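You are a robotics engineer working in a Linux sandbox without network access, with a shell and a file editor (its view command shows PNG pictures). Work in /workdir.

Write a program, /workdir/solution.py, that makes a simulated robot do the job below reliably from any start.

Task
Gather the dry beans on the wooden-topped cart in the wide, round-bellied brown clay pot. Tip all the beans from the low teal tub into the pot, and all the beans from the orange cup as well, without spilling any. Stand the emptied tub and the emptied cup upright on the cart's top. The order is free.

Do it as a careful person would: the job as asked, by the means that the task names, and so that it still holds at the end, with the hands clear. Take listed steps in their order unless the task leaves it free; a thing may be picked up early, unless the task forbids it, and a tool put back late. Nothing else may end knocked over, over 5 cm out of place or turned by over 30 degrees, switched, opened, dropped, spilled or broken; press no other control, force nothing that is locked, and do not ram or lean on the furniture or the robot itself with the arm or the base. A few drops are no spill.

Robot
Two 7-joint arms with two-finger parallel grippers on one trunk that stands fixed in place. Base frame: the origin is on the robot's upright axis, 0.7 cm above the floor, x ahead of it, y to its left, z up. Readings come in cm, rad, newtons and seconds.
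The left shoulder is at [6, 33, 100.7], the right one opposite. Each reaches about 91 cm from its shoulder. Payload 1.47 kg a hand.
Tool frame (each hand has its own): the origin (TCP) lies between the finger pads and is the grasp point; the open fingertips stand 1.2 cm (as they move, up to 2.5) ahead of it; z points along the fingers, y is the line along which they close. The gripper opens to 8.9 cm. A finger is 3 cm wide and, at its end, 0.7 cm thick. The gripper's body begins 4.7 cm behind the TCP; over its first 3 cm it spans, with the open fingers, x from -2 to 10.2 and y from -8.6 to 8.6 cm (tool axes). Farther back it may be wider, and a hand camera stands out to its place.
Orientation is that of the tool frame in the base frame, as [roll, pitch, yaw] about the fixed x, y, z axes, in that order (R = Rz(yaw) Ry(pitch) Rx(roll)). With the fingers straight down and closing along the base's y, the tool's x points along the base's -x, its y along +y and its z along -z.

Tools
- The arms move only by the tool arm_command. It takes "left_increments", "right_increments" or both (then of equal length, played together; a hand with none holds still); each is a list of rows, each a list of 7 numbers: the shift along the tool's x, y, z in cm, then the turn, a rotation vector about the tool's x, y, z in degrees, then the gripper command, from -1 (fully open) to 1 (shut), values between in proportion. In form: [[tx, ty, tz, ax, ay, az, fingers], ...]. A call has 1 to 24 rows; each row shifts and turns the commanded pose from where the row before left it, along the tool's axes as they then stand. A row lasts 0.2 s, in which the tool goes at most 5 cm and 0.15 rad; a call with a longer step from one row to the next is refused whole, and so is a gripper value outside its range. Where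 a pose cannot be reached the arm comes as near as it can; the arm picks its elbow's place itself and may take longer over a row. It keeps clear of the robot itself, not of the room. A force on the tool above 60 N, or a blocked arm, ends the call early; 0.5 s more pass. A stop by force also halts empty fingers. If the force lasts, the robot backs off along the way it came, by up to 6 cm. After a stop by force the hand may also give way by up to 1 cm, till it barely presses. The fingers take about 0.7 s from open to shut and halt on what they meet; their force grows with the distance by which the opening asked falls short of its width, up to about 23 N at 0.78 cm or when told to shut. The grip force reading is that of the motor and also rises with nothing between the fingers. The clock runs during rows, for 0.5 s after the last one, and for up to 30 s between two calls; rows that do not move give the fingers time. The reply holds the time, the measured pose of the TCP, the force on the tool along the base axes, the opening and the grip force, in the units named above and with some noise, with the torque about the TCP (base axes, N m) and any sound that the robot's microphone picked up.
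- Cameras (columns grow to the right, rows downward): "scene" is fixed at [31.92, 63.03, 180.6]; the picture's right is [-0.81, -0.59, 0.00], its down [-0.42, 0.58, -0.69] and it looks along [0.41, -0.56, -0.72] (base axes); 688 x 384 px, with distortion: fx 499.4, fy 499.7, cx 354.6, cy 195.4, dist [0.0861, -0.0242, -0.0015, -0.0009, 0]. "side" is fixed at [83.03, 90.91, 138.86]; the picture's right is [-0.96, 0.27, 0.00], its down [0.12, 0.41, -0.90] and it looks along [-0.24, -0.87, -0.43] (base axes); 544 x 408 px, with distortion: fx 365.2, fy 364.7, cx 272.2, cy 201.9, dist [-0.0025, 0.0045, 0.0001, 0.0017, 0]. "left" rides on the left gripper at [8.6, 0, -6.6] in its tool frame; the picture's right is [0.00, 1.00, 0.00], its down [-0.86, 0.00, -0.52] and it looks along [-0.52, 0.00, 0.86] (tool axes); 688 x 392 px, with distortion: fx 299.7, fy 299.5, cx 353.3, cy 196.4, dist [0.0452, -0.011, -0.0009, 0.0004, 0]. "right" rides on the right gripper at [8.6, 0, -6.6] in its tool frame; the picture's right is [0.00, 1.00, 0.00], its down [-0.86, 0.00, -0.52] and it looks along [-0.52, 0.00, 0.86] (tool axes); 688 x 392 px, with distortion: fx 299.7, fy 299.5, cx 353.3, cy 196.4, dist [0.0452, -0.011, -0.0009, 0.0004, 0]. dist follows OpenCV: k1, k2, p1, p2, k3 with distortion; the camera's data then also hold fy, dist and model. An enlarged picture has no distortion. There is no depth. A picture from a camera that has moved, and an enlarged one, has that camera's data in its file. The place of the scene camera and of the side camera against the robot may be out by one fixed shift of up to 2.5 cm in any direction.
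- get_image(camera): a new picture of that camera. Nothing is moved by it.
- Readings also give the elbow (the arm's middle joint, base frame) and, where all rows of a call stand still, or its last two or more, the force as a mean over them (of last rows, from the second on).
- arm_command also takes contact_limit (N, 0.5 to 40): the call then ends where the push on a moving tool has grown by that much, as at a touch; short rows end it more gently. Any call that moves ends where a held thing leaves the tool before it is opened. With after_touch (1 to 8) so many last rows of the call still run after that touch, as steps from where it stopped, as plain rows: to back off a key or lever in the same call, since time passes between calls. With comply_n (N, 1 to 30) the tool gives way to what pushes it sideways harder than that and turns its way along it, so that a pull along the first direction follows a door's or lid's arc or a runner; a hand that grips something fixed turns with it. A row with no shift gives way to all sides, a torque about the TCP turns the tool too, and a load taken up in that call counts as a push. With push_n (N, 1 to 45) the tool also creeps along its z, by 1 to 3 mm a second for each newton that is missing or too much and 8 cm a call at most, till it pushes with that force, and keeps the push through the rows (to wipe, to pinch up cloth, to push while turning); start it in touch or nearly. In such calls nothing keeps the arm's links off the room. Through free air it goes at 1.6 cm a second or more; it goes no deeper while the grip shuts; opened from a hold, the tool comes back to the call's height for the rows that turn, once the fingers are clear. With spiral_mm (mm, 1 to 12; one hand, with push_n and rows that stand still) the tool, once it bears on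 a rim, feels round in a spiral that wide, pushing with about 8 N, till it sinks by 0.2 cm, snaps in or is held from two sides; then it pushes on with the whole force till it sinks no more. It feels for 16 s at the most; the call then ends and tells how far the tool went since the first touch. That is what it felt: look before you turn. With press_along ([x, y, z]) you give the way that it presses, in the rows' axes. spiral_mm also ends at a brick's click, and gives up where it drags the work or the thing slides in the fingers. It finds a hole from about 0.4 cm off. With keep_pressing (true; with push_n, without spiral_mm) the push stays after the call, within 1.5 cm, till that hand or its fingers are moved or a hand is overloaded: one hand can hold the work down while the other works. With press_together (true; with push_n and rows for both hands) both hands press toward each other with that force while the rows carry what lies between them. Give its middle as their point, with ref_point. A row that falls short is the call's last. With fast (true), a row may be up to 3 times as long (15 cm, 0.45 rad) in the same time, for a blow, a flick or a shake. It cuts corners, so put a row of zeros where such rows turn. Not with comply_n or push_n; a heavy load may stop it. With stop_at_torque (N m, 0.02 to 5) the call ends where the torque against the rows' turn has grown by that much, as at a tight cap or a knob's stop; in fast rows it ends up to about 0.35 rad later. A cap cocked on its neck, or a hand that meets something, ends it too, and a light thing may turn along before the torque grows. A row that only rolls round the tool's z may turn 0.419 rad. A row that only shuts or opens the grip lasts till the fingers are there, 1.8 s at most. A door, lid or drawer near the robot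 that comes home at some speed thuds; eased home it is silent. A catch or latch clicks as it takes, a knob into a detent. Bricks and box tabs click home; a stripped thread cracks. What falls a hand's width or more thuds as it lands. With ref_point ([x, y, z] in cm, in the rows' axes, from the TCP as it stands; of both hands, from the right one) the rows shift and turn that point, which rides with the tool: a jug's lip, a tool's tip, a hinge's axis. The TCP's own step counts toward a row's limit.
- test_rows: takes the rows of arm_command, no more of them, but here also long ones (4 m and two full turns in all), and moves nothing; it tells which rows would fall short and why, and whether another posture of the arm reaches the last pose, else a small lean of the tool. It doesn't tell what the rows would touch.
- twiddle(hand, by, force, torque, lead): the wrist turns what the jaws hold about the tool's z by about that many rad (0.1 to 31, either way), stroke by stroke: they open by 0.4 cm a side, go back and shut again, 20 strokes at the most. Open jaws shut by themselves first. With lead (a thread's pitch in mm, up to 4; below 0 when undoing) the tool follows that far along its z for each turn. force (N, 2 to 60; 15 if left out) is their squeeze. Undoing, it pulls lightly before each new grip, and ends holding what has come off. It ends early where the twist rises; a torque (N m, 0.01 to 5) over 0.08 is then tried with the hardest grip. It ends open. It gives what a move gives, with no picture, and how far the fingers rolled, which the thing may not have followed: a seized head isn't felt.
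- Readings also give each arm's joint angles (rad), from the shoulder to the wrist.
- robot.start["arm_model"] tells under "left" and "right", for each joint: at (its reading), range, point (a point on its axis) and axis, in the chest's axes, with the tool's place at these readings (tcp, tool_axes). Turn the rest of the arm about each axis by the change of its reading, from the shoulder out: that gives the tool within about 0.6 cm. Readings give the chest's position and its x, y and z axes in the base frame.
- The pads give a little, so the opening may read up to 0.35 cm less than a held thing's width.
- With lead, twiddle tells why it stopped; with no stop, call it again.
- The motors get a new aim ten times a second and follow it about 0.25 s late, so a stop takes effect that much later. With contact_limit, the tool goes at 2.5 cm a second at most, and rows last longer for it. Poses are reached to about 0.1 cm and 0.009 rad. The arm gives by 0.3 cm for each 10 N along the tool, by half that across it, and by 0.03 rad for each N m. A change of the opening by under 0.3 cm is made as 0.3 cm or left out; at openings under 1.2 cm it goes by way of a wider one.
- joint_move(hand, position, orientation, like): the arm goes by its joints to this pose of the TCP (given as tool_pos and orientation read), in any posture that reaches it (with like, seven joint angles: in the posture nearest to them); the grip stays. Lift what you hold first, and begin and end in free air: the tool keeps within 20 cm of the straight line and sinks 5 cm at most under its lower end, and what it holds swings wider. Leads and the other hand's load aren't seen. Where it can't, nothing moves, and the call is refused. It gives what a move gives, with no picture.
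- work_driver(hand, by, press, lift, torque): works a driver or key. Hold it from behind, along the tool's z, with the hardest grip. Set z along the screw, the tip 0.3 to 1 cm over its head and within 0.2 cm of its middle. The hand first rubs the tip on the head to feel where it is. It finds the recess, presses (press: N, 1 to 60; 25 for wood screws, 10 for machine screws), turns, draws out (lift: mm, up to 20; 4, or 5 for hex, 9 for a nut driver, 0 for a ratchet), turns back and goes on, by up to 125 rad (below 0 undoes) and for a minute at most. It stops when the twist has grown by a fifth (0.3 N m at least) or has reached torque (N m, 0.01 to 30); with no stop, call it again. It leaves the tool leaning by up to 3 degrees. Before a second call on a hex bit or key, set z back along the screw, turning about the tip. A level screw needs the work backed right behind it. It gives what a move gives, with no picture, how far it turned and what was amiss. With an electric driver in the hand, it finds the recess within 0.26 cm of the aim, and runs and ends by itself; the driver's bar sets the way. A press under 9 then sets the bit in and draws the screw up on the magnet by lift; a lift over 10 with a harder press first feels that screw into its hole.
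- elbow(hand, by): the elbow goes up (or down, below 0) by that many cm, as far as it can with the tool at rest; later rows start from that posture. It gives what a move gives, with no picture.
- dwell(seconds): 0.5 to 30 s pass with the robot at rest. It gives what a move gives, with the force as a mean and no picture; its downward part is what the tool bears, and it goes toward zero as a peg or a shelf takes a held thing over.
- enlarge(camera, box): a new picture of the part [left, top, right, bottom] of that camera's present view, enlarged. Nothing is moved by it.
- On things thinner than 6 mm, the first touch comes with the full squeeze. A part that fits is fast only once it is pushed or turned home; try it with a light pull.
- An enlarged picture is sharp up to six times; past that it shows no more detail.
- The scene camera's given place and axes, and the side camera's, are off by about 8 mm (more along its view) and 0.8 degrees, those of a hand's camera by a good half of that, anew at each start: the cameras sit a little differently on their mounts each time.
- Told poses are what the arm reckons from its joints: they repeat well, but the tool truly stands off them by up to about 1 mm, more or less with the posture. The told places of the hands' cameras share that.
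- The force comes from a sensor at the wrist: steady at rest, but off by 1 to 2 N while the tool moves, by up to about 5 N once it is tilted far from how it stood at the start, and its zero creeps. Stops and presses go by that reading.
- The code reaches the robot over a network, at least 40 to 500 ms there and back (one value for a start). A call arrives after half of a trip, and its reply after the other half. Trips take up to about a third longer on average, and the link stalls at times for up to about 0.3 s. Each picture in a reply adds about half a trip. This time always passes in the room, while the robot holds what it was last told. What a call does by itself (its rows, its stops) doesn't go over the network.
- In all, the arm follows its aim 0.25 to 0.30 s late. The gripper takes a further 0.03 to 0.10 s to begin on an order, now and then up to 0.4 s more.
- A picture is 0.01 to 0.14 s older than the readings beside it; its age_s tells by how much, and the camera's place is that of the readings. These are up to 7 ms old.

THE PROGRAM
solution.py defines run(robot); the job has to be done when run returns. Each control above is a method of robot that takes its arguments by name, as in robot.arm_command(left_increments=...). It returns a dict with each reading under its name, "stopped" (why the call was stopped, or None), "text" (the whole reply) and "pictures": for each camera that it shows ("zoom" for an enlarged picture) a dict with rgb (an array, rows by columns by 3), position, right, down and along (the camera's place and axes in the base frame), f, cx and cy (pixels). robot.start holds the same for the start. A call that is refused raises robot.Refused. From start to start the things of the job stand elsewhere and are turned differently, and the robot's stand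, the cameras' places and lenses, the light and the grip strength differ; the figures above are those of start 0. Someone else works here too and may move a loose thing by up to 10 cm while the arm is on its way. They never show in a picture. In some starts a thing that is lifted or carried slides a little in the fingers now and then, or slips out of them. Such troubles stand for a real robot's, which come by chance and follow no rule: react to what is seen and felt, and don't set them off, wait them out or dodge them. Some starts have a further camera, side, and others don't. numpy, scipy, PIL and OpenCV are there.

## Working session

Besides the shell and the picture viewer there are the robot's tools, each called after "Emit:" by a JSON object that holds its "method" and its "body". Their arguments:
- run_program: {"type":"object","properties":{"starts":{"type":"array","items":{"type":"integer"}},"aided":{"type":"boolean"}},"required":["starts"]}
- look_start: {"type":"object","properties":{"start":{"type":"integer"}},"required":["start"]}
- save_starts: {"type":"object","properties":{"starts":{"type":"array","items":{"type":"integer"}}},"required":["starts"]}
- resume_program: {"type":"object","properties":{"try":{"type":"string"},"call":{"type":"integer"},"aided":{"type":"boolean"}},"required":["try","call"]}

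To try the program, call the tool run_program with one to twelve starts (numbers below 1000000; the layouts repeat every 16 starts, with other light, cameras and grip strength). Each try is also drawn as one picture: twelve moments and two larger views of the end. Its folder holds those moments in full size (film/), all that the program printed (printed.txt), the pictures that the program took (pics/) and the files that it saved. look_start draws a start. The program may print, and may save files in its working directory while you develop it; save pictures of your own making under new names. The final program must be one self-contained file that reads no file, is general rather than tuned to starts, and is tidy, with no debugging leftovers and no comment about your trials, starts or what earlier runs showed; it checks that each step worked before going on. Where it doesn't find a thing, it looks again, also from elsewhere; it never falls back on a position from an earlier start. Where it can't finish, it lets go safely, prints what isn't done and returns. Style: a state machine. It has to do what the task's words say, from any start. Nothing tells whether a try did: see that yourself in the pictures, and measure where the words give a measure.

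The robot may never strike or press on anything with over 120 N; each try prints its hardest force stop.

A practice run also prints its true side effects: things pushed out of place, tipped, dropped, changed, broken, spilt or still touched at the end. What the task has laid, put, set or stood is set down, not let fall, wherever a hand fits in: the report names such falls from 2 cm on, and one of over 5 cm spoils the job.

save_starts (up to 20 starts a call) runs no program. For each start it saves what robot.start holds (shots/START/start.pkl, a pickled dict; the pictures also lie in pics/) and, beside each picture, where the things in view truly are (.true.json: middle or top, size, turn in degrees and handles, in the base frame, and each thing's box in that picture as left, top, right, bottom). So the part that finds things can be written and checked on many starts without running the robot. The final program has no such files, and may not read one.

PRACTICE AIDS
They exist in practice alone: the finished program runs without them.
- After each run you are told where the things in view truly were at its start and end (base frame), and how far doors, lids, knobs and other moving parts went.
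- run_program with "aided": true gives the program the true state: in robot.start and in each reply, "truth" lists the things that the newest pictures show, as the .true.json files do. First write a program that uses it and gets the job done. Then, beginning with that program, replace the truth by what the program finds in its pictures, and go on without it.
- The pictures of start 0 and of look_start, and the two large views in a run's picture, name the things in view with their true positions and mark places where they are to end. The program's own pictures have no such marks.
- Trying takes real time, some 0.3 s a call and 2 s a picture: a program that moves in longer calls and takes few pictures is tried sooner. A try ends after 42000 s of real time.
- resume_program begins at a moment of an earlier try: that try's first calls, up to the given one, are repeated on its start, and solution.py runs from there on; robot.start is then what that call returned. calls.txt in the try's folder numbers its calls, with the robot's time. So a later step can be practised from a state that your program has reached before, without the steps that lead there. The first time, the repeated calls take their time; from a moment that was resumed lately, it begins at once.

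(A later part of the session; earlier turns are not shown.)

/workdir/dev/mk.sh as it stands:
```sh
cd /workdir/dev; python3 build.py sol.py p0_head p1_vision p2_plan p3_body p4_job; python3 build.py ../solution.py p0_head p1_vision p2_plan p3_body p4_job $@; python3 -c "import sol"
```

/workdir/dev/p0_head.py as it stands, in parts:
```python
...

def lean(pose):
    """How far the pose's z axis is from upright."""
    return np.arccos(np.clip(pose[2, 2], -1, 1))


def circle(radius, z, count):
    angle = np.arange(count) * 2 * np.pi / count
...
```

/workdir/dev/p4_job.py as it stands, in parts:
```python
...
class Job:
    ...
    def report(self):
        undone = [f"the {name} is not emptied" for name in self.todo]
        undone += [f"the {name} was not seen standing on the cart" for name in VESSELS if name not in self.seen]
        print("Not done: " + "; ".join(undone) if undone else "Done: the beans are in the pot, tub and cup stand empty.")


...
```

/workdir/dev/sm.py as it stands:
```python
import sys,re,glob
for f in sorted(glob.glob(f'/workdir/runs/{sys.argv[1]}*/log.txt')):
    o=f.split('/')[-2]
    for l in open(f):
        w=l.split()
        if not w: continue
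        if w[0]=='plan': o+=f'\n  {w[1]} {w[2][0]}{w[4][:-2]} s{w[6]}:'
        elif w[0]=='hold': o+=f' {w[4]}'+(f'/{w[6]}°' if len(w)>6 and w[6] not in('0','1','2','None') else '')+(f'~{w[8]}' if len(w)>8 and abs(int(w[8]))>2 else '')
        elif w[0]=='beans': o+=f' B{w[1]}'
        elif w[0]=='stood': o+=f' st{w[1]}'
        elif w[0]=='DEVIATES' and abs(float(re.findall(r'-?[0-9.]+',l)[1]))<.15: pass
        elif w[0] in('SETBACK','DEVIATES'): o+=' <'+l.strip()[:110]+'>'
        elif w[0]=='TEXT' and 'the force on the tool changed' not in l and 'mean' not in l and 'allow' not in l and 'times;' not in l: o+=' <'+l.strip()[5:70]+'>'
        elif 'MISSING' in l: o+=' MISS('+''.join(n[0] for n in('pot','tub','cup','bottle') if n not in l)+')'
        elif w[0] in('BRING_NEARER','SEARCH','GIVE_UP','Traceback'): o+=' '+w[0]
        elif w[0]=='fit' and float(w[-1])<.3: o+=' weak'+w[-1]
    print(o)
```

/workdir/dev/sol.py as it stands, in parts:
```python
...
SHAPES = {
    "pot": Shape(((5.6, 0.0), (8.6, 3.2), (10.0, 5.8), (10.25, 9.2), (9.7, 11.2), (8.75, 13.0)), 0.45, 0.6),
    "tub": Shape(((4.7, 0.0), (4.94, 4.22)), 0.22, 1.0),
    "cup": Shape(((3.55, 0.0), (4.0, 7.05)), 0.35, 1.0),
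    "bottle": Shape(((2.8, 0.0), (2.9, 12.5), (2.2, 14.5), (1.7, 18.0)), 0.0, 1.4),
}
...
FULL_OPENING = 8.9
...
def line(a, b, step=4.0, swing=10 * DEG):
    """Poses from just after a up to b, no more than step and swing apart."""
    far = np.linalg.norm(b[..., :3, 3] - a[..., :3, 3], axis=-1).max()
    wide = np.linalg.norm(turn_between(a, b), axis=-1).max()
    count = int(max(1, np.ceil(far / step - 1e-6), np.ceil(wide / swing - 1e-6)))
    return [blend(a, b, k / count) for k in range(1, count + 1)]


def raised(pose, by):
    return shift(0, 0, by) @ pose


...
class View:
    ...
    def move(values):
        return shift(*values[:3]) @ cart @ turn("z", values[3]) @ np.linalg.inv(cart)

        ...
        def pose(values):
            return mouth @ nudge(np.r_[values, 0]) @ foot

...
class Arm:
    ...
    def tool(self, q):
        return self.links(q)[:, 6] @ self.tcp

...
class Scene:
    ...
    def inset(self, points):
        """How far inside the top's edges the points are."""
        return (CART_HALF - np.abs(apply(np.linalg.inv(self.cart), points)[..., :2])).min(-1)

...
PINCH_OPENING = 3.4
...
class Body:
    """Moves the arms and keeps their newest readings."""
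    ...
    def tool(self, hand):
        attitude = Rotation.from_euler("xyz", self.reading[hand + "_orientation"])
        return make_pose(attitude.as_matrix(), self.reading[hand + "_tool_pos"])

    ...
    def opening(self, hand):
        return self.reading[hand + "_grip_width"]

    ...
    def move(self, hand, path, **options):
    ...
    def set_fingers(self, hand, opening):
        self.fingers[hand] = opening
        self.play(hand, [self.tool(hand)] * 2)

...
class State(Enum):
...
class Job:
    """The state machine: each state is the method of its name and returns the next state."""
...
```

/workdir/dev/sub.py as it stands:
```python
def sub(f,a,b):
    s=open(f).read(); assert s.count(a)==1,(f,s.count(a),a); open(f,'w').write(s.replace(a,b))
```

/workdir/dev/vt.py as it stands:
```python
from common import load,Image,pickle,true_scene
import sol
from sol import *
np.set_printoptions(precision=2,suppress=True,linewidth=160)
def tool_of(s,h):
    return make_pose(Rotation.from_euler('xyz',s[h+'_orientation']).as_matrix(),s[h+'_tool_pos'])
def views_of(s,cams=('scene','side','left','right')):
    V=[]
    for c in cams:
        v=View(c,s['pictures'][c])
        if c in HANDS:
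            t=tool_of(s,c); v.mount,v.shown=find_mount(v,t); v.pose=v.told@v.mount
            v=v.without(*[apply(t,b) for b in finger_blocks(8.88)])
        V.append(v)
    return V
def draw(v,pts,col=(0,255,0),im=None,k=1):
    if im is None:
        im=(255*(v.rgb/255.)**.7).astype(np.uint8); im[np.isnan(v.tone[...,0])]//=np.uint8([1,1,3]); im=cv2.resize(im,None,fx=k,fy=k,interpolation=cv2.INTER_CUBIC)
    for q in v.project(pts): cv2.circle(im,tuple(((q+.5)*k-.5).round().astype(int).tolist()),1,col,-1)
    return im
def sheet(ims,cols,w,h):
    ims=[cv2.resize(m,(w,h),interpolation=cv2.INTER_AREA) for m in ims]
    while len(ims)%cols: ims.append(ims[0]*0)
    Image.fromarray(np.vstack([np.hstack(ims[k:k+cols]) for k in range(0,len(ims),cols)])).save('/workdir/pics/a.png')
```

```bash
cd /workdir/dev; cat p2_plan.py
```

```text
# ---------------------------------------------------------------- arms and free space

class Arm:
    """Kinematics of one arm, for many postures (n, 7) at a time."""

    def __init__(self, start, hand):
        model = start["arm_model"][hand]
        chest = make_pose(np.array(start["chest axes"]).T, start["chest position"])
        self.hand = hand
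        self.limits = np.array(model["range"])
        self.at = np.array(model["at"])
        self.points = apply(chest, np.array(model["point"]))
        axes = np.array(model["axis"]) @ chest[:3, :3].T
        self.axes = axes / np.linalg.norm(axes, axis=1, keepdims=True)
        self.cross = np.array([np.cross(np.eye(3), axis) for axis in self.axes])
        tool_axes = Rotation.from_matrix(np.array(model["tool_axes"]).T).as_matrix()
        self.tcp = chest @ make_pose(tool_axes, model["tcp"])
        self.shoulder = self.points[0]
        straight = np.linalg.inv(self.links(np.zeros((1, 7)))[0])
        self.ball_link = ARM_BALLS[:, 0].astype(int) - 1
        self.ball_place = apply(straight[self.ball_link], (self.shoulder + ARM_BALLS[:, 1:4])[:, None])
        self.sense = np.sign((straight[:, :3, :3].swapaxes(1, 2) @ self.axes[..., None]).sum((1, 2)))

    def links(self, q):
        """Each link's move from where it is at the model's readings, (n, 7, 4, 4)."""
        angle = (q - self.at)[..., None, None]
        rotation = np.eye(3) + np.sin(angle) * self.cross + (1 - np.cos(angle)) * (self.cross @ self.cross)
        moves = make_pose(rotation, self.points - (rotation @ self.points[..., None])[..., 0])
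        for k in range(1, 7):
            moves[:, k] = moves[:, k - 1] @ moves[:, k]
        return moves

    def tool(self, q):
        return self.links(q)[:, 6] @ self.tcp

    def balls(self, q):
        links = self.links(q)
        return np.concatenate([apply(links[:, self.ball_link], self.ball_place)[:, :, 0],
                               apply(links[:, 6] @ self.tcp, HAND_BALLS[:, :3])], 1)

    def reach(self, q, goal, rounds=3):
        """The least change of the joints that gets the tool to goal, and the error left."""
        for k in range(rounds + 1):
            links = self.links(q)
            tool = links[:, 6] @ self.tcp
            error = np.concatenate([(goal[..., :3, 3] - tool[:, :3, 3]) / 30, turn_between(tool, goal)], 1)
            if k == rounds:
                return q, 30 * np.linalg.norm(error, axis=1)
            axes = (links[..., :3, :3] @ self.axes[..., None])[..., 0]
            points = apply(links, self.points[:, None])[:, :, 0]
            rates = np.concatenate([np.cross(axes, tool[:, None, :3, 3] - points) / 30, axes], 2)
            change = (rates @ np.linalg.solve(rates.swapaxes(1, 2) @ rates + 1e-4 * np.eye(6),
                                              error[..., None]))[..., 0]
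            q = q + change / np.maximum(1, np.abs(change).max(1, keepdims=True) / 0.5)

    def postures(self, goals, swivel):
        """Elbow-up postures at the goal poses, the elbow swung aside by about swivel."""
        wrist = goals[:, :3, 3] - WRIST_BACK * goals[:, :3, 2] - self.shoulder
        q = np.tile([0.0, 0.3, 0.0, 1.5, 0.0, 0.9, 0.0], (len(goals), 1))
        q[:, 0] = np.arctan2(wrist[:, 1], wrist[:, 0]) - swivel
        q[:, 2] = swivel
        q = q * self.sense
        first = self.tool(q)
        for part in np.linspace(0.1, 1, 10):
            q, _ = self.reach(q, blend(first, goals, part), 1)
        q, error = self.reach(q, goals, 5)
        q[:, ::2] = (q[:, ::2] + np.pi) % (2 * np.pi) - np.pi
        return q, error

    def ease(self, q):
        """Room left to the joint stops and to the stretched arm, in cm-like units."""
        stops = np.minimum(q - self.limits[:, 0], self.limits[:, 1] - q).min(1)
        return np.minimum(10 * (stops - 0.15), 8 * (q[:, 3] - 0.6))


BALL_RADII = np.concatenate([ARM_BALLS[:, 4], HAND_BALLS[:, 3]])


@dataclass
class Scene:
    """The cart's pose and the foot of each thing that stands on it."""
    cart: np.ndarray
    feet: dict = field(default_factory=dict)

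    @property
    def top(self):
        return self.cart[2, 3]

    def set_top(self, height):
        self.cart = raised(self.cart, height - self.top)
        self.feet = {name: np.r_[foot[:2], height] for name, foot in self.feet.items()}

    def without(self, name):
        return Scene(self.cart, {n: foot for n, foot in self.feet.items() if n != name})

    def inset(self, points):
        """How far inside the top's edges the points are."""
        return (CART_HALF - np.abs(apply(np.linalg.inv(self.cart), points)[..., :2])).min(-1)

    def room(self, points, top_counts=True):
        """Distance from the points to the furniture and the things, less their berths."""
        local = apply(np.linalg.inv(self.cart), points)
        gaps = [box_distance(local, WALL) - 3, box_distance(local, FRIDGE) - 3]
        if top_counts:
            gaps += [box_distance(local, CART) + 2 * np.clip(local[..., 2], 0, 3) - 4,
                     box_distance(local, CART_FRONT) - 2]
        for name, foot in self.feet.items():
            shape = SHAPES[name]
            far = np.hypot(points[..., 0] - foot[0], points[..., 1] - foot[1])
            for radius, height in shape.tiers:
                aside, above = far - radius, points[..., 2] - foot[2] - height
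                gap = np.hypot(np.maximum(aside, 0), np.maximum(above, 0))
                gaps.append(gap + np.minimum(np.maximum(aside, above), 0) - shape.berth)
        return np.min(gaps, 0)


def skin(name):
    """Points on a vessel's wall, in its own frame."""
    (foot, _), (rim, height) = SHAPES[name].outline
    return np.concatenate([circle(foot + part * (rim - foot), part * height, 12) for part in (0, 0.5, 1)])


class Space:
    """Rates one arm's postures and paths by their slack: at least 0 is safe, more is better."""
    AMPLE = 4.0

    def __init__(self, arm, scene, other_balls=None):
        self.arm, self.scene = arm, scene
        self.other = np.full((len(BALL_RADII), 3), 1e3) if other_balls is None else other_balls

    def slack(self, q, load=None):
        """load: points of a held vessel in the tool frame, (n, k, 3)."""
        balls = self.arm.balls(q)
        slack = np.minimum(self.arm.ease(q), (self.scene.room(balls) - BALL_RADII).min(1))
        trunk = np.min([box_distance(balls[:, 4:], box) for box in TRUNK], 0)
        slack = np.minimum(slack, (trunk - BALL_RADII[4:] - 2).min(1))
        large = BALL_RADII > 2
        own = balls[:, large]
        slack = np.minimum(slack, ball_gap(own, BALL_RADII[large], self.other[large], BALL_RADII[large]) - 4)
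        slack = np.minimum(slack, ball_gap(own[:, 11:], BALL_RADII[large][11:], own[:, :5], BALL_RADII[:5]) - 2)
        if load is not None:
            points = apply(self.arm.tool(q), load)
            slack = np.minimum(slack, self.scene.room(points, False).min(1))
            slack = np.minimum(slack, ball_gap(points[:, ::3], 0, self.other[large], BALL_RADII[large]) - 4)
        return np.minimum(slack, self.AMPLE)

    def follow(self, q, path, load=None, grace=0.0):
        """Plays tool paths (a list of (n, 4, 4)) as the robot does: last postures, least slack plus grace."""
        q, slack = q.copy(), np.full(len(q), self.AMPLE)
        for goals in path:
            live = np.flatnonzero(slack >= 0)
            if not len(live):
                break
            new, error = self.arm.reach(q[live], np.broadcast_to(goals, (len(q), 4, 4))[live])
            pace = 12 * (0.7 - np.abs(new - q[live]).max(1))
            here = self.slack(new, None if load is None else load[live]) + grace
            slack[live] = np.where(error < 0.2, np.min([slack[live], pace, here], 0), -9)
            q[live] = new
        return q, slack

    def swing(self, a, b):
        """The least slack on the straight way by the joints from posture a to b."""
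        count = int(np.abs(b - a).max() / 0.06) + 2
        return self.slack(np.linspace(a, b, count)[1:]).min()


def ball_gap(a, a_radii, b, b_radii):
    """The least gap between two sets of balls, for each of a stack of sets."""
    square = (a * a).sum(-1)[..., None] + (b * b).sum(-1)[..., None, :] - 2 * a @ np.swapaxes(b, -1, -2)
    return (np.sqrt(np.maximum(square, 0)) - np.reshape(a_radii, (-1, 1)) - b_radii).min((-1, -2))


# ---------------------------------------------------------------- grips, pours and places

PINCH_DEPTH = {"tub": 2.8, "cup": 3.3}  # the fingers' lowest corner under the rim
PINCH_OPENING = 3.4
PITCHES = np.array([24, 30, 37, 45, 54, 63]) * DEG
FULL_TILT = 130 * DEG
LIP_BACK = 2.0  # the lip stays this far short of the pot's middle
LIP_CLEAR = 2.5  # what the vessel and the hand keep over the pot's rim
CLEAR_HEIGHT = 5.0  # lifted by this, the fingers are well over the rim
CARRY_HEIGHT = SHAPES["pot"].height + LIP_CLEAR


@dataclass
class Grip:
    """A way to take a vessel: the tool's pose in its frame, its heading, the posture above it."""
    hand: str
    hold: np.ndarray
    heading: float
    hover: np.ndarray
    score: float

    def tool_at(self, foot):
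        return shift(*foot) @ turn("z", self.heading) @ self.hold

    def is_like(self, other):
        return self.hand == other.hand and np.abs(self.hover - other.hover).max() < 0.3


@dataclass
class Pour:
    """A way to tip a vessel: its heading, the lip's bearing on it, its turn for each rad of tilt."""
    heading: float
    lip: float
    veer: float


def worth(slack):
    return 3.5 * (1 - np.exp(-np.maximum(slack, 0) / 1.2))


def bearing(way):
    return np.arctan2(way[..., 1], way[..., 0])


def choices(*options):
    """All combinations of the options, one array for each."""
    return np.array(list(itertools.product(*options))).T


def tool_attitude(heading, pitch):
    """Fingers pointing along heading and down by pitch, the camera on top."""
    return turn("z", heading) @ turn("y", np.pi / 2 + pitch) @ turn("z", np.pi)


def pinch(name, pitch, side):
    """The tool's pose in the vessel's frame when it pinches the wall on that side (1 is left)."""
    shape = SHAPES[name]
    depth = np.minimum(PINCH_DEPTH[name], PAD_LENGTH * np.sin(pitch))
    rear = -depth / np.tan(pitch)
    front = np.minimum(depth * np.tan(pitch), FINGER_WIDTH * np.sin(pitch))
    inner = np.sqrt((shape.rim - shape.wall) ** 2 - ((front - rear) / 2) ** 2)
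    corner = shift(-(front + rear) / 2, side * (shape.rim + inner) / 2, shape.height - depth)
    taper = np.arctan((shape.rim - shape.outline[0][0]) / shape.height)
    return corner @ turn("x", -side * taper) @ tool_attitude(0, pitch) @ shift(*-FINGER_CORNER)


def held_skin(name, hold):
    """Points on the held vessel's wall, in the tool frame."""
    return apply(np.linalg.inv(hold), skin(name))


def pour_path(name, hold, pot, pour, tilts):
    """Tool poses, one for each tilt, that tip the vessel about its lip over the pot's mouth.

    Also gives how high over the rim the lip is while the beans run. Works on stacks of pours too.
    """
    shape, mouth = SHAPES[name], SHAPES["pot"]
    hand, wall = apply(hold, HAND_BALLS[:, :3]), skin(name)
    points = np.concatenate([hand, np.broadcast_to(wall, hand.shape[:-2] + wall.shape)], -2)
    keep = np.concatenate([HAND_BALLS[:, 3], np.zeros(len(wall))]) + LIP_CLEAR
    path, drop = [], LIP_CLEAR
    for tilt in tilts:
        vessel = (turn("z", pour.heading + pour.lip + pour.veer * tilt) @ shift(-LIP_BACK, 0, 0) @ turn("y", tilt)
                  @ shift(-shape.rim, 0, -shape.height) @ turn("z", -pour.lip))
        placed = apply(vessel, points)
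        aside = np.maximum(np.linalg.norm(placed[..., :2], axis=-1) - mouth.radius, 0)
        need = np.where(aside < keep, np.sqrt(np.maximum(keep ** 2 - aside ** 2, 0)), keep - aside)
        height = (need - placed[..., 2]).max(-1)
        path.append(shift(pot[0], pot[1], pot[2] + mouth.height + height) @ vessel @ hold)
        if tilt > 75 * DEG:
            drop = np.maximum(drop, height)
    return path, drop


def carry_path(hold, a, b):
    """Tool poses that carry the vessel along a straight line, from tool pose a to b."""
    vessel = np.linalg.inv(hold)
    return [pose @ hold for pose in line(a @ vessel, b @ vessel, 5.0, 12 * DEG)]


def rate_grips(space, name, foot, step):
    """The better ways for this arm to take the vessel and lift it, from headings step apart."""
    outward = bearing(foot - space.arm.shoulder)
    heading, pitch, side, swivel, pull = choices(
        outward + np.arange(-1.9, 1.9, step), PITCHES, (-1, 1), (-0.7, 0, 0.7), (0, 7))
    hold = pinch(name, pitch, side)
    down = shift(*foot) @ turn("z", heading) @ hold
    clear = raised(down, CLEAR_HEIGHT)
    up = shift(-pull * np.cos(outward), -pull * np.sin(outward), CARRY_HEIGHT) @ down
    hover, error = space.arm.postures(up, swivel)
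    _, slack = space.follow(hover, [up] + line(up, clear) + line(clear, down), held_skin(name, hold))
    score = (worth(slack) - 9 * (PITCHES[-1] - pitch) ** 2 - 0.3 * np.abs(swivel) - 0.3 * np.abs(heading - outward)
             - 0.04 * pull)
    order = np.argsort(-score)
    order = order[(slack[order] >= 0) & (error[order] < 0.1)]
    return [Grip(space.arm.hand, hold[k], heading[k], hover[k], score[k])
            for kind in PITCHES for k in order[pitch[order] == kind][:24]]


def rate_pours(space, name, q, hold, grace=0.0):
    """The ways to pour from lifted postures q with their holds, as (score, index, Pour, last posture)."""
    pot, shoulder = space.scene.feet["pot"], space.arm.shoulder
    tool = space.arm.tool(q)
    index, offset, ahead, veer = choices(
        range(len(q)), np.arange(-90, 91, 15) * DEG, np.arange(0, 61, 20) * DEG, (0, 0.35, 0.7))
    index = index.astype(int)
    side = np.sign(hold[index, 1, 3])
    pours = np.array([bearing(pot - shoulder) + offset, side * (ahead - np.pi / 2), -side * veer])
    rough, drop = pour_path(name, hold[index], pot, Pour(*pours), np.linspace(0, FULL_TILT, 4))
    wrists = np.array([pose[:, :3, 3] - WRIST_BACK * pose[:, :3, 2] for pose in rough])
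    span = np.linalg.norm(wrists - shoulder, axis=-1).max(0)
    free = space.scene.room(wrists[:, :, None]).min((0, 2)) - 6
    for pose in rough:
        free = np.minimum(free, (space.scene.room(apply(pose, HAND_BALLS[-7:, :3])) - HAND_BALLS[-7:, 3]).min(1))
    swing = np.linalg.norm(turn_between(tool[index], rough[0]), axis=-1)
    merit = -0.35 * (drop - LIP_CLEAR) - 0.4 * swing - 0.3 * veer
    promise = (merit + np.minimum(free, 3) - 0.25 * np.maximum(span - 58, 0)
               + np.random.default_rng(0).uniform(0, 2, len(merit)))
    likely = np.flatnonzero((span < 67) & (free > 0) & (drop < 9) & (swing < 150 * DEG))
    likely = likely[np.argsort(-promise[likely])][:1200]
    if not len(likely):
        return []
    index, pours, merit = index[likely], pours[:, likely], merit[likely]
    tipping, _ = pour_path(name, hold[index], pot, Pour(*pours), np.linspace(0, FULL_TILT, 12))
    last, slack = space.follow(q[index], carry_path(hold[index], tool[index], tipping[0]) + tipping[1:],
                               held_skin(name, hold[index]), grace)
    return [(worth(slack[k]) + merit[k], index[k], Pour(*pours[:, k]), last[k]) for k in np.flatnonzero(slack >= 0)]


def plan_vessel(space, name, foot, step, shunned=(), detour=0.2):
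    """This arm's best grip that is unlike the shunned ones, as (score, Grip, postures it passes), or None.

    A grip from which the arm cannot pour counts too, less detour: it serves to bring the vessel nearer.
    """
    grips = [grip for grip in rate_grips(space, name, foot, step) if not any(map(grip.is_like, shunned))]
    if not grips:
        return None
    pours = rate_pours(space, name, np.array([g.hover for g in grips]), np.array([g.hold for g in grips]))
    plans = [(grips[k].score + score, grips[k], last) for score, k, _, last in pours]
    plans += [(grip.score - detour, grip, grip.hover) for grip in grips]
    score, grip, last = max(plans, key=lambda plan: plan[0])
    return score, grip, np.linspace(grip.hover, last, 5)


def plan_place(space, name, q, hold, wish):
    """A pose near wish for the held vessel to stand in, on a free part of the top, or None."""
    scene, tool = space.scene, space.arm.tool(q[None])[0]
    x, y, twist = choices(np.arange(-24, 25, 2.0), np.arange(-24, 25, 2.0), np.arange(-40, 41, 20) * DEG)
    vessel = shift(x, y, 0) @ wish @ turn("z", twist)
    inset = scene.inset(vessel[:, :3, 3]) - SHAPES[name].radius
    room = scene.room(apply(vessel, skin(name)), False).min(1)
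    merit = np.minimum(inset, 2.5) + 0.5 * np.minimum(room, 2) - 0.25 * np.hypot(x, y) - 0.8 * np.abs(twist)
    for other in {"pot", *VESSELS} & set(scene.feet):
        merit += 0.4 * np.minimum(np.linalg.norm(vessel[:, :3, 3] - scene.feet[other], axis=1), 18)
    likely = np.flatnonzero((inset > 0.8) & (room > 0))
    likely = likely[np.argsort(-merit[likely])][:500]
    if not len(likely):
        return None
    down, holds = vessel[likely] @ hold, np.tile(hold, (len(likely), 1, 1))
    up = raised(down, CARRY_HEIGHT)
    path = carry_path(holds, np.tile(tool, (len(likely), 1, 1)), up) + line(up, down)
    _, slack = space.follow(np.tile(q, (len(likely), 1)), path, held_skin(name, holds))
    score = np.where(slack >= 0, worth(slack) + merit[likely], -np.inf)
    return vessel[likely[score.argmax()]] if slack.max() >= 0 else None


def plan_lookouts(space, q, target, avoid=None):
    """Postures high up from which the hand's camera sees target, the best first.

    avoid holds the balls of the postures that the other arm will pass.
    """
    arm = space.arm
    way, far, high, swivel = choices(
        np.arange(-40, 101, 20) * DEG, (12, 20, 28, 34), (48, 56, 65), np.arange(-1, 1.1, 0.5))
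    way = way * np.sign(arm.shoulder[1])
    wrist = np.stack([arm.shoulder[0] + far * np.cos(way), arm.shoulder[1] + far * np.sin(way),
                      space.scene.top + high], -1)
    aim = target - wrist
    pitch = np.arctan2(-aim[:, 2], np.linalg.norm(aim[:, :2], axis=1)) - 8 * DEG
    goals = shift(*wrist.T) @ tool_attitude(bearing(aim), pitch) @ shift(0, 0, WRIST_BACK)
    postures, error = arm.postures(goals, swivel)
    slack = np.where(error < 0.1, space.slack(postures), -1)
    leans_back = np.maximum(-0.3 - postures[:, 1], 0)  # there, joint_move may choose a posture of its own
    score = worth(slack) - 0.4 * np.abs(postures - q).max(1) - 5 * leans_back
    if avoid is not None:
        gap = ball_gap(arm.balls(postures)[:, None], BALL_RADII, avoid, BALL_RADII).min(1)
        score = score + 0.5 * np.minimum(gap, 16)
    return [postures[k] for k in np.argsort(-score) if slack[k] >= 0.5]
```

View /workdir/runs/022_start58/film.png

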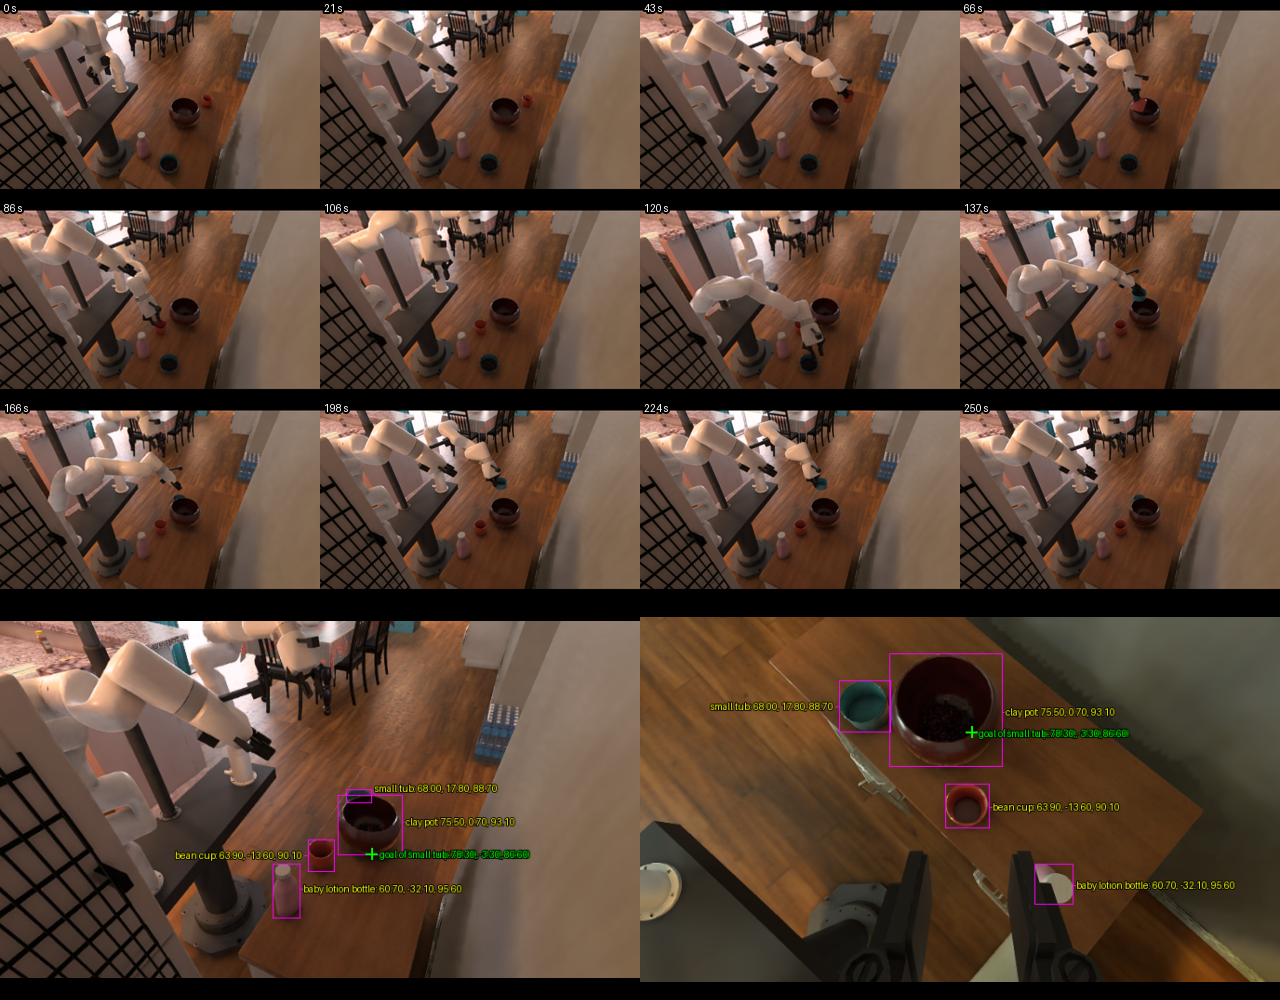

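```bash
cd /workdir/dev; awk 'length>120{print FILENAME": "FNR": "length}' p*.py; python3 -m pyflakes sol.py 2>&1 | head; python3 - <<'E'
import re,ast
src=open('sol.py').read()
t=ast.parse(src)
names=set()
for n in ast.walk(t):
    if isinstance(n,(ast.FunctionDef,ast.ClassDef)): names.add(n.name)
for n in t.body:
    if isinstance(n,ast.Assign):
        for x in n.targets:
            if isinstance(x,ast.Name): names.add(x.id)
for n in sorted(names):
    if len(re.findall(r'\b'+n+r'\b',src))<2: print('once',n)
attrs=set(re.findall(r'self\.(\w+)',src))
for a in sorted(attrs):
    if len(re.findall(r'\b'+a+r'\b',src))<2: print('attr once',a)
E
cat build.py x_noside.py
cat > x_moved.py <<'E'


def _stale():
    rng=np.random.default_rng()
    survey,lift,approach=Job.survey,Job.lift,Job.approach
    def off(job,n,far):
        for _ in range(200):
            a=rng.uniform(0,6.28); p=job.scene.feet[n]+far*np.array([np.cos(a),np.sin(a),0])
            if job.scene.inset(p[None])[0]>SHAPES[n].outline[0][0] and all(np.linalg.norm(p-f)>SHAPES[n].radius+SHAPES[m].radius for m,f in job.scene.feet.items() if m!=n):
                print('stale',n,(p-job.scene.feet[n]).round(1)); job.scene.feet[n]=p; return
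    def s(job):
        r=survey(job)
        off(job,rng.choice(['tub','cup','pot']),rng.uniform(4,10)); return r
    done=[]
    def a(job):
        r=approach(job)
        if r is State.PINCH and job.name not in done:
            done.append(job.name); off(job,job.name,rng.uniform(2,9))
        return r
    def l(job):
        r=lift(job); off(job,'pot',rng.uniform(3,9)); return r
    Job.survey,Job.lift,Job.approach=s,l,a
_stale()
E
sh mk.sh x_moved x_log
```

```text
p4_job.py: 389: 121
python3.13: No module named pyflakes
once approach
once bring_nearer
once finish
once give_up
once go_back
once lean
once recover
once release
once search
once set_down
import sys
parts=sys.argv[2:]
open(sys.argv[1],'w').write(''.join(open('/workdir/dev/'+p+'.py').read() for p in parts).rstrip('\n')+'\n')

_Eyes=Eyes
class Eyes(_Eyes):
    def __init__(s,b): super().__init__(b); s.cameras=[c for c in s.cameras if c!='side']
```

```bash
cd /workdir/dev; python3 - <<'E'
from sub import sub
sub('p0_head.py','''def lean(pose):
    """How far the pose's z axis is from upright."""
    return np.arccos(np.clip(pose[2, 2], -1, 1))


''','')
sub('p4_job.py','''"Done: the beans are in the pot, tub and cup stand empty.")''','''"Done: tub and cup are tipped out and stand empty.")''')
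E
awk 'length>120{print FILENAME": "FNR": "length}' p*.py; sh mk.sh x_moved x_log
```

```text
(no output)
```

Emit:
{"method": "run_program", "body": {"starts": [80,81,82,83,84,86], "aided": true}}

```text
start 80: the program ran to its end; ended at 266 s after 175 calls; force stops 0; side effects: bean cup was dropped, not set down; picture: runs/023_start80/film.png
truly, at the start (base frame, cm): bean cup middle [82.2, 18.9, 88.5], turned -10.0 degrees; clay pot middle [74.9, -3.7, 91.5], turned -167.0 degrees; white cart top top [72.1, -2.4, 85.0], turned -85.0 degrees; small tub middle [84.5, -30.7, 87.1], turned -176.0 degrees
truly, at the end (base frame, cm): bean cup middle [81.4, 17.1, 88.5], turned -7.0 degrees; clay pot middle [74.9, -3.7, 91.5], turned -167.0 degrees; white cart top top [72.1, -2.4, 85.0], turned -85.0 degrees; small tub middle [84.4, -30.7, 87.1], turned -174.0 degrees
truly, parts that move: white cart side top drawer slides from 0 (shut) to 265 (open) mm: 0 at the start, 0 to 0 on the way, 0 at the end; white cart side third drawer slides from 0 (shut) to 265 (open) mm: 28.4 at the start, 28.4 to 28.4 on the way, 28.4 at the end; white cart drawer slides from 0 (shut) to 265 (open) mm: 0 at the start, 0 to 0 on the way, 0 at the end
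stale pot [-8.5  1.3  0. ]
stale tub [0.6 2.3 0. ]
PINCH: the tub has moved
stale pot [-2.1  2.7  0. ]
stale cup [-4.9 -3.6  0. ]
PINCH: the cup does not stand where it was seen
stale pot [-5.3 -2.   0. ]
Done: tub and cup are tipped out and stand empty.

start 81: the program ran to its end; ended at 245 s after 159 calls; force stops 0; side effects: none; picture: runs/023_start81/film.png
truly, at the start (base frame, cm): bean cup middle [45.9, -1.4, 88.9], turned 111.0 degrees; clay pot middle [61.9, 8.8, 91.8], turned 140.0 degrees; white cart top top [75.3, -16.3, 85.3], turned -43.0 degrees; small tub middle [74.2, -32.2, 87.5], turned 5.0 degrees
truly, at the end (base frame, cm): bean cup middle [46.0, -1.6, 88.9], turned 109.0 degrees; clay pot middle [61.9, 8.8, 91.8], turned 140.0 degrees; white cart top top [75.3, -16.3, 85.3], turned -43.0 degrees; small tub middle [74.3, -32.1, 87.5], turned 3.0 degrees
truly, parts that move: white cart drawer slides from 0 (shut) to 265 (open) mm: 0 at the start, 0 to 0 on the way, 0 at the end; white cart side top drawer slides from 0 (shut) to 265 (open) mm: 0 at the start, 0 to 0 on the way, 0 at the end
stale pot [0.8 7.3 0. ]
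stale tub [-1.9 -1.   0. ]
stale pot [-3.6  6.8  0. ]
stale cup [-2.   2.2  0. ]
PINCH: the cup does not stand where it was seen
stale pot [-2.4 -8.1  0. ]
Done: tub and cup are tipped out and stand empty.

start 82: the program ran to its end; ended at 248 s after 177 calls; force stops 0; side effects: none; picture: runs/023_start82/film.png
truly, at the start (base frame, cm): bean cup middle [40.2, 2.7, 90.2], turned 121.0 degrees; clay pot middle [72.8, 2.3, 93.1], turned -16.0 degrees; white cart top top [77.9, -13.4, 86.6], turned -40.0 degrees; small tub middle [87.3, -17.8, 88.8], turned 75.0 degrees
truly, at the end (base frame, cm): bean cup middle [66.5, -15.3, 90.2], turned 107.0 degrees; clay pot middle [72.8, 2.3, 93.1], turned -16.0 degrees; white cart top top [77.9, -13.4, 86.6], turned -40.0 degrees; small tub middle [87.4, -17.5, 88.8], turned 74.0 degrees
truly, parts that move: white cart drawer slides from 0 (shut) to 265 (open) mm: 0 at the start, 0 to 0 on the way, 0 at the end; white cart side top drawer slides from 0 (shut) to 265 (open) mm: 0 at the start, 0 to 0 on the way, 0 at the end; white cart side third drawer slides from 0 (shut) to 265 (open) mm: 0 at the start, 0 to 0 on the way, 0 at the end
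stale tub [-8.4 -1.1  0. ]
stale tub [-0.5 -8.2  0. ]
PINCH: the tub does not stand where it was seen
stale pot [-6.3 -2.6  0. ]
stale cup [6.7 0.3 0. ]
PINCH: the cup does not stand where it was seen
stale pot [ 3.1 -0.4  0. ]
Done: tub and cup are tipped out and stand empty.

start 83: the program ran to its end; ended at 285 s after 212 calls; force stops 0; side effects: none; picture: runs/023_start83/film.png
truly, at the start (base frame, cm): bean cup middle [55.3, -2.0, 89.0], turned -52.0 degrees; clay pot middle [71.9, 7.5, 92.0], turned 40.0 degrees; white cart top top [76.6, -13.9, 85.5], turned -43.0 degrees; small tub middle [77.1, -17.5, 87.6], turned -60.0 degrees
truly, at the end (base frame, cm): bean cup middle [59.8, -6.2, 89.0], turned -9.0 degrees; clay pot middle [71.9, 7.5, 92.0], turned 40.0 degrees; white cart top top [76.6, -13.9, 85.5], turned -43.0 degrees; small tub middle [77.1, -17.5, 87.6], turned -61.0 degrees
truly, parts that move: white cart drawer slides from 0 (shut) to 265 (open) mm: 0 at the start, 0 to 0 on the way, 0 at the end; white cart side top drawer slides from 0 (shut) to 265 (open) mm: 0 at the start, 0 to 0 on the way, 0 at the end
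stale pot [-6.2  5.5  0. ]
stale tub [ 5.2 -0.9  0. ]
PINCH: the tub does not stand where it was seen
stale pot [-2.7 -3.7  0. ]
stale cup [2.4 5.9 0. ]
PINCH: the cup does not stand where it was seen
stale pot [ 4.7 -7.2  0. ]
CARRY: the cup has slid too far in the fingers
stale pot [-7.9  0.8  0. ]
Done: tub and cup are tipped out and stand empty.

start 84: the program ran to its end; ended at 283 s after 174 calls; force stops 0; side effects: none; picture: runs/023_start84/film.png
truly, at the start (base frame, cm): bean cup middle [59.7, 8.8, 88.3], turned -165.0 degrees; clay pot middle [65.2, -22.5, 91.2], turned 151.0 degrees; white cart top top [72.7, -24.6, 84.7], turned -50.0 degrees; small tub middle [74.7, -45.9, 86.9], turned -51.0 degrees
truly, at the end (base frame, cm): bean cup middle [80.9, -30.1, 88.3], turned 179.0 degrees; clay pot middle [65.2, -22.5, 91.2], turned 151.0 degrees; white cart top top [72.7, -24.6, 84.7], turned -50.0 degrees; small tub middle [72.3, -39.2, 86.9], turned -55.0 degrees
truly, parts that move: white cart drawer slides from 0 (shut) to 265 (open) mm: 0 at the start, 0 to 0 on the way, 0 at the end; white cart side top drawer slides from 0 (shut) to 265 (open) mm: 0 at the start, 0 to 0 on the way, 0 at the end
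stale tub [-5.1  5.2  0. ]
stale tub [-4.3  4.6  0. ]
PINCH: the tub does not stand where it was seen
stale pot [6.6 6.  0. ]
stale cup [-3.7  1.3  0. ]
PINCH: the cup does not stand where it was seen
stale pot [-6.3 -0.6  0. ]
Done: tub and cup are tipped out and stand empty.

start 86: the program ran to its end; ended at 255 s after 163 calls; force stops 0; side effects: none; picture: runs/023_start86/film.png
truly, at the start (base frame, cm): bean cup middle [41.9, -8.0, 89.5], turned 108.0 degrees; clay pot middle [67.3, -8.5, 92.4], turned -51.0 degrees; white cart top top [71.3, -32.3, 85.9], turned -50.0 degrees; small tub middle [58.6, -32.1, 88.1], turned 102.0 degrees
truly, at the end (base frame, cm): bean cup middle [42.0, -8.0, 89.5], turned 110.0 degrees; clay pot middle [67.3, -8.5, 92.4], turned -51.0 degrees; white cart top top [71.3, -32.3, 85.9], turned -50.0 degrees; small tub middle [58.6, -32.3, 88.1], turned 100.0 degrees
truly, parts that move: white cart drawer slides from 0 (shut) to 265 (open) mm: 0 at the start, 0 to 0 on the way, 0 at the end; white cart side top drawer slides from 0 (shut) to 265 (open) mm: 0 at the start, 0 to 0 on the way, 0 at the end
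stale cup [-3.7  1.7  0. ]
stale tub [-1.7  4.8  0. ]
PINCH: the tub does not stand where it was seen
stale pot [ 1.6 -4.3  0. ]
stale cup [-1.   4.2  0. ]
PINCH: the cup does not stand where it was seen
stale pot [-1.5 -7.3  0. ]
Done: tub and cup are tipped out and stand empty.
```

```bash
cd /workdir/dev; python3 sm.py 023; tail -45 /workdir/runs/023_start80/log.txt; tail -42 /workdir/runs/023_start80/calls.txt | cut -c1-200; cat lv.py
```

```text
023_start80
  tub r45 s2.0:
  tub r45 s1.8: <SETBACK the tub has moved>
  tub r45 s1.7: 0.98 0.99 0.99 0.99 1.0 st0.01 B0.06
  cup l45 s2.3: weak0.09 <SETBACK the cup does not stand where it was seen>
  cup l45 s2.3: 1.03 0.97 1.05 1.04 0.96 st-0.11 <heard: thud> B0.08
023_start81
  tub r45 s1.9:
  tub r45 s2.0: 1.04 1.06 1.04 1.05 1.04 st0.08 B0.07
  cup l54 s3.1: <DEVIATES [ 0.96 -0.15 -0.08  2.11 -0.54  0.71  0.81] [-0.09 -0.    0.08  0.    0.01 -0.01 -0.01] None> weak0.07 <SETBACK the cup does not stand where it was seen>
  cup l54 s3.0: 1.02 1.01 1.0 1.0 1.0 st0.04 B0.09
023_start82
  tub r45 s2.0:
  tub r37 s1.4: weak0.05 <SETBACK the tub does not stand where it was seen>
  tub r37 s1.4: 0.99 1.01 0.98 0.98/9°~-5 0.95/5°~-5 st0.52 B0.09
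  cup l45 s2.2: weak0.08 <SETBACK the cup does not stand where it was seen>
  cup l45 s2.2: 1.0 0.98 0.98 0.85/6°~4 0.95/3°~6 st0.07 B0.1
023_start83
  tub r45 s2.0:
  tub r37 s1.4: weak0.02 <SETBACK the tub does not stand where it was seen>
  tub r37 s1.4: 0.96 0.96 0.95 0.95 0.94 st-0.05 B0.08
  cup l54 s3.0: weak0.07 <SETBACK the cup does not stand where it was seen>
  cup l54 s3.0: 0.98 0.71/8°~4 <SETBACK the cup has slid too far in the fingers> 0.7/8°~4 0.69/6°~8 st-0.06
  cup l54 s3.0: 0.97 0.88/4° 0.89 0.87/4°~4 0.83 st-0.02 B0.13
023_start84
  tub r54 s2.5:
  tub r54 s2.5: weak0.04 <SETBACK the tub does not stand where it was seen>
  tub r54 s2.5: 0.97 0.98 0.95 0.77/5°~3 0.76/4°~3 st-0.2 B0.08
  cup r54 s3.1: weak0.12 <SETBACK the cup does not stand where it was seen>
  cup r54 s3.1: 0.99 0.85~3 0.92 0.82/9°~8 0.8~11 0.83~11 st0.0 B0.12
023_start86
  tub r54 s2.5: weak0.04 <SETBACK the tub does not stand where it was seen>
  tub r54 s2.5: 1.03 1.02 1.01 1.01 1.03 st0.12 B0.08
  cup r45 s2.3: weak0.13 <SETBACK the cup does not stand where it was seen>
  cup r45 s2.3: 0.98 0.97 0.96 0.95 0.97 st-0.01 B0.08
CHOOSE tub 139
  plan cup left pitch 45.0 score 2.3 3s
APPROACH cup 139
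  DEVIATES [ 0.31 -0.07 -0.03  1.58 -0.    0.92  0.  ] [-0.09 -0.    0.09  0.01  0.01 -0.01 -0.01] None
  look pot[-0.08  0.16 -0.04] tub[ 0.17 -0.18 -0.03] cup[ 0.04  0.01 -0.02] bottle[ 0.36 -0.19 -0.04] 
PINCH cup 161
  fit cup d [-1.21 -0.65 -0.1 ] err [-6.11 -4.21 -0.12] shown 0.09
  SETBACK the cup does not stand where it was seen
RECOVER cup 170
  look pot[-0.06  0.14 -0.04] tub[ 0.17 -0.2  -0.03] cup[ 0.05 -0.02 -0.02] bottle[ 0.35 -0.18 -0.04] 
CHOOSE cup 174
  plan cup left pitch 45.0 score 2.3 4s
APPROACH cup 174
  look pot[-0.07  0.15 -0.04] tub[ 0.21 -0.22 -0.03] cup[ 0.05 -0.02 -0.02] bottle[ 0.35 -0.14 -0.04] 
PINCH cup 186
  fit cup d [-0.02 -0.1   0.03] err [ 0.03 -0.12  0.01] shown 0.75
  hold w 1.28 firm 1.03 tilt 0 swung 0
LIFT cup 199
CARRY cup 203
  hold w 1.28 firm 0.97 tilt 0 swung 0
  look pot[-0.04  0.18 -0.02] tub[ 0.24 -0.18 -0.01] bottle[ 0.35 -0.14 -0.02] 
  pour [-28.  90.] 0.0
CARRY cup 209
  hold w 1.28 firm 1.05 tilt 0 swung 0
  look pot[-0.02  0.12 -0.01] tub[ 0.23 -0.25 -0.01] bottle[ 0.47 -0.06 -0.02] 
  pour [-28.  90.] 0.0
TIP cup 209
GO_BACK cup 229
  hold w 1.28 firm 1.04 tilt 0 swung 0
  look pot[-0.03  0.11 -0.01] tub[ 0.27 -0.25 -0.01] bottle[ 0.49 -0.06 -0.02] 
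GO_BACK cup 234
  hold w 1.28 firm 0.96 tilt 0 swung 0
  look pot[-0.05  0.19 -0.01] tub[ 0.19 -0.18 -0.01] bottle[ 0.34 -0.17 -0.02] 
SET_DOWN cup 234
  stop stopped in row 12 (left hand): the force on the tool changed by as much as was asked; the 
  stood -0.11 from home [0. 0.]
RELEASE cup 245
  TEXT heard: thud
  look pot[-0.06  0.18 -0.02] tub[ 0.2  -0.17 -0.01] cup[-0.01  0.06  0.01] bottle[ 0.36 -0.15 -0.02] 
  TEXT 4.21 times; it has an f, cx and cy of its own
  beans 0.08
CHOOSE cup 252
FINISH cup 252
  DEVIATES [ 0.25 -0.09  0.08  1.58  0.21  0.97 -0.39] [-0.12 -0.    0.11  0.    0.02 -0.   -0.02] None
  look pot[-0.27  0.1  -0.02] tub[ 0.31 -0.14 -0.01] cup[0.22 0.18 0.01] bottle[ 0.32 -0.15 -0.02] 
134 204.6 s get_image
135 208.7 s arm_command
136 208.9 s get_image
137 209.2 s get_image
138 209.6 s get_image
139 209.9 s get_image
140 216.8 s arm_command
141 219.6 s arm_command
142 221.3 s dwell
143 226.9 s arm_command
144 228.8 s arm_command
145 229.1 s get_image
146 229.4 s get_image
147 229.7 s get_image
148 230.1 s get_image
149 234.3 s arm_command
150 234.5 s get_image
151 234.8 s get_image
152 235.2 s get_image
153 235.5 s get_image
154 242.2 s arm_command
155 245.3 s arm_command
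156 246.6 s arm_command
157 249.0 s arm_command
158 250.8 s arm_command
159 252.3 s arm_command
160 252.6 s get_image
161 252.9 s get_image
162 253.2 s get_image
163 253.6 s get_image
164 254.4 s enlarge
165 256.1 s arm_command
166 258.1 s joint_move
167 259.5 s joint_move
168 260.8 s joint_move
169 262.8 s joint_move
170 263.9 s arm_command
171 265.0 s joint_move
172 265.2 s get_image
173 265.5 s get_image
174 265.9 s get_image
175 266.3 s get_image
import sys
from vt import *
def entries(run):
    L=pickle.load(open(f'/workdir/runs/{run}/log.pkl','rb'))
    for e in L: e['picture']['rgb']=cv2.imdecode(e['picture']['rgb'],1)
    return L
def view_of(e):
    v=View(e['camera'],e['picture']); v.pose=v.told@e['offset']; r=e['reading']; c=e['camera']
    if c in HANDS: v=v.without(*[apply(tool_of(r,c),b) for b in finger_blocks(r[c+'_grip_width'])])
    if e['scene']: v.learn_wood(e['scene'][0])
    return v
if __name__=='__main__':
    L=entries(sys.argv[1]); st=sys.argv[2].split(','); lo,hi=(int(x) for x in sys.argv[3].split(':')); ims=[]
    for k,e in enumerate(L):
        if e['state'] in st and (e['camera']==e['hand'] or 'all' in st):
            im=(255*(e['picture']['rgb']/255.)**.75).astype(np.uint8)
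            if 'all' not in st: im=np.ascontiguousarray(im[92:392,130:560])
            cv2.putText(im,f"{k} {e['state']} {e['reading']['time']:.0f}",(4,18),0,.6,(255,255,0),2); ims.append(im)
    print(len(ims)); sheet(ims[lo:hi],4,400,280 if 'all' not in st else 240)
```

View /workdir/runs/023_start80/film.png

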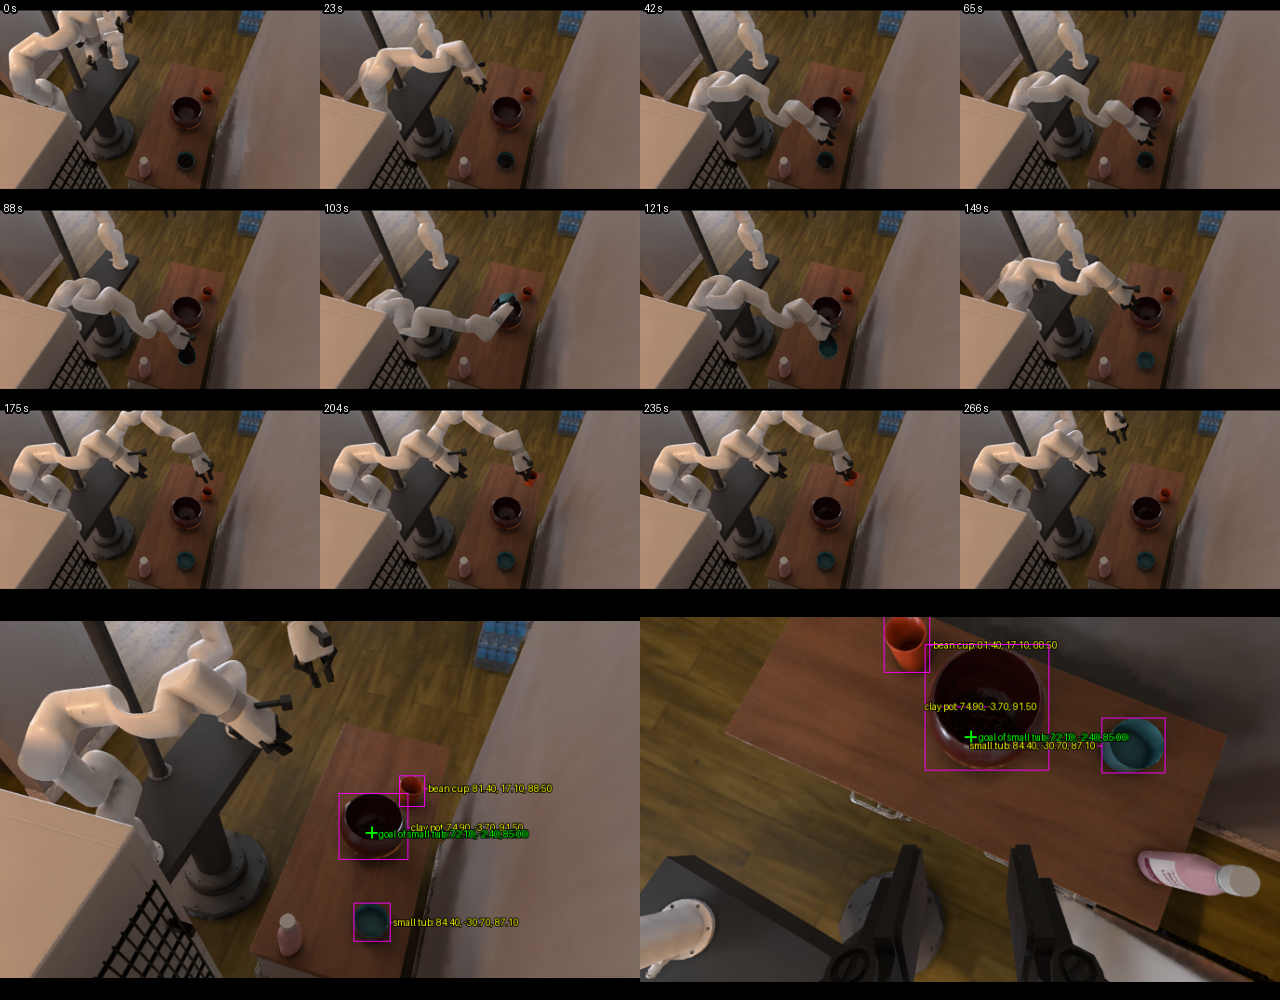

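```bash
cd /workdir/dev; cat > x_rel.py <<'E'


def run(robot):
    np.set_printoptions(precision=2,suppress=True,linewidth=200)
    st=dict(robot.start)
    b=Body.__new__(Body); b.robot=robot; b.reading=st; b.fingers={'left':0.0,'right':3.4}
    h='left'; ims=[]
    def show(tag):
        r=robot.get_image(camera=h); t=[x for x in r.get('truth',[]) if x['name']=='bean cup']
        print(tag,b.reading[h+'_tool_pos'],b.opening(h),b.reading[h+'_finger_force'],b.reading[h+'_force'],[(x['centre'],x.get('tilt')) for x in t],[l for l in b.reading['text'].splitlines() if 'heard' in l])
        ims.append(np.asarray(r['pictures'][h]['rgb'])[:,100:600])
    show('start')
    b.set_fingers(h,PINCH_OPENING); show('opened')
    t0=b.tool(h)
    b.move(h,line(t0,raised(t0,5),0.7)); show('up5')
    b.move(h,line(b.tool(h),raised(t0,15.5),2.5)); show('up15')
    b.set_fingers(h,FULL_OPENING); show('full')
    ims.append(ims[0]*0)
    cv2.imwrite('rel.png',np.vstack([np.hstack(ims[:3]),np.hstack(ims[3:])])[...,::-1])
E
sh mk.sh x_rel
```

```text
(no output)
```

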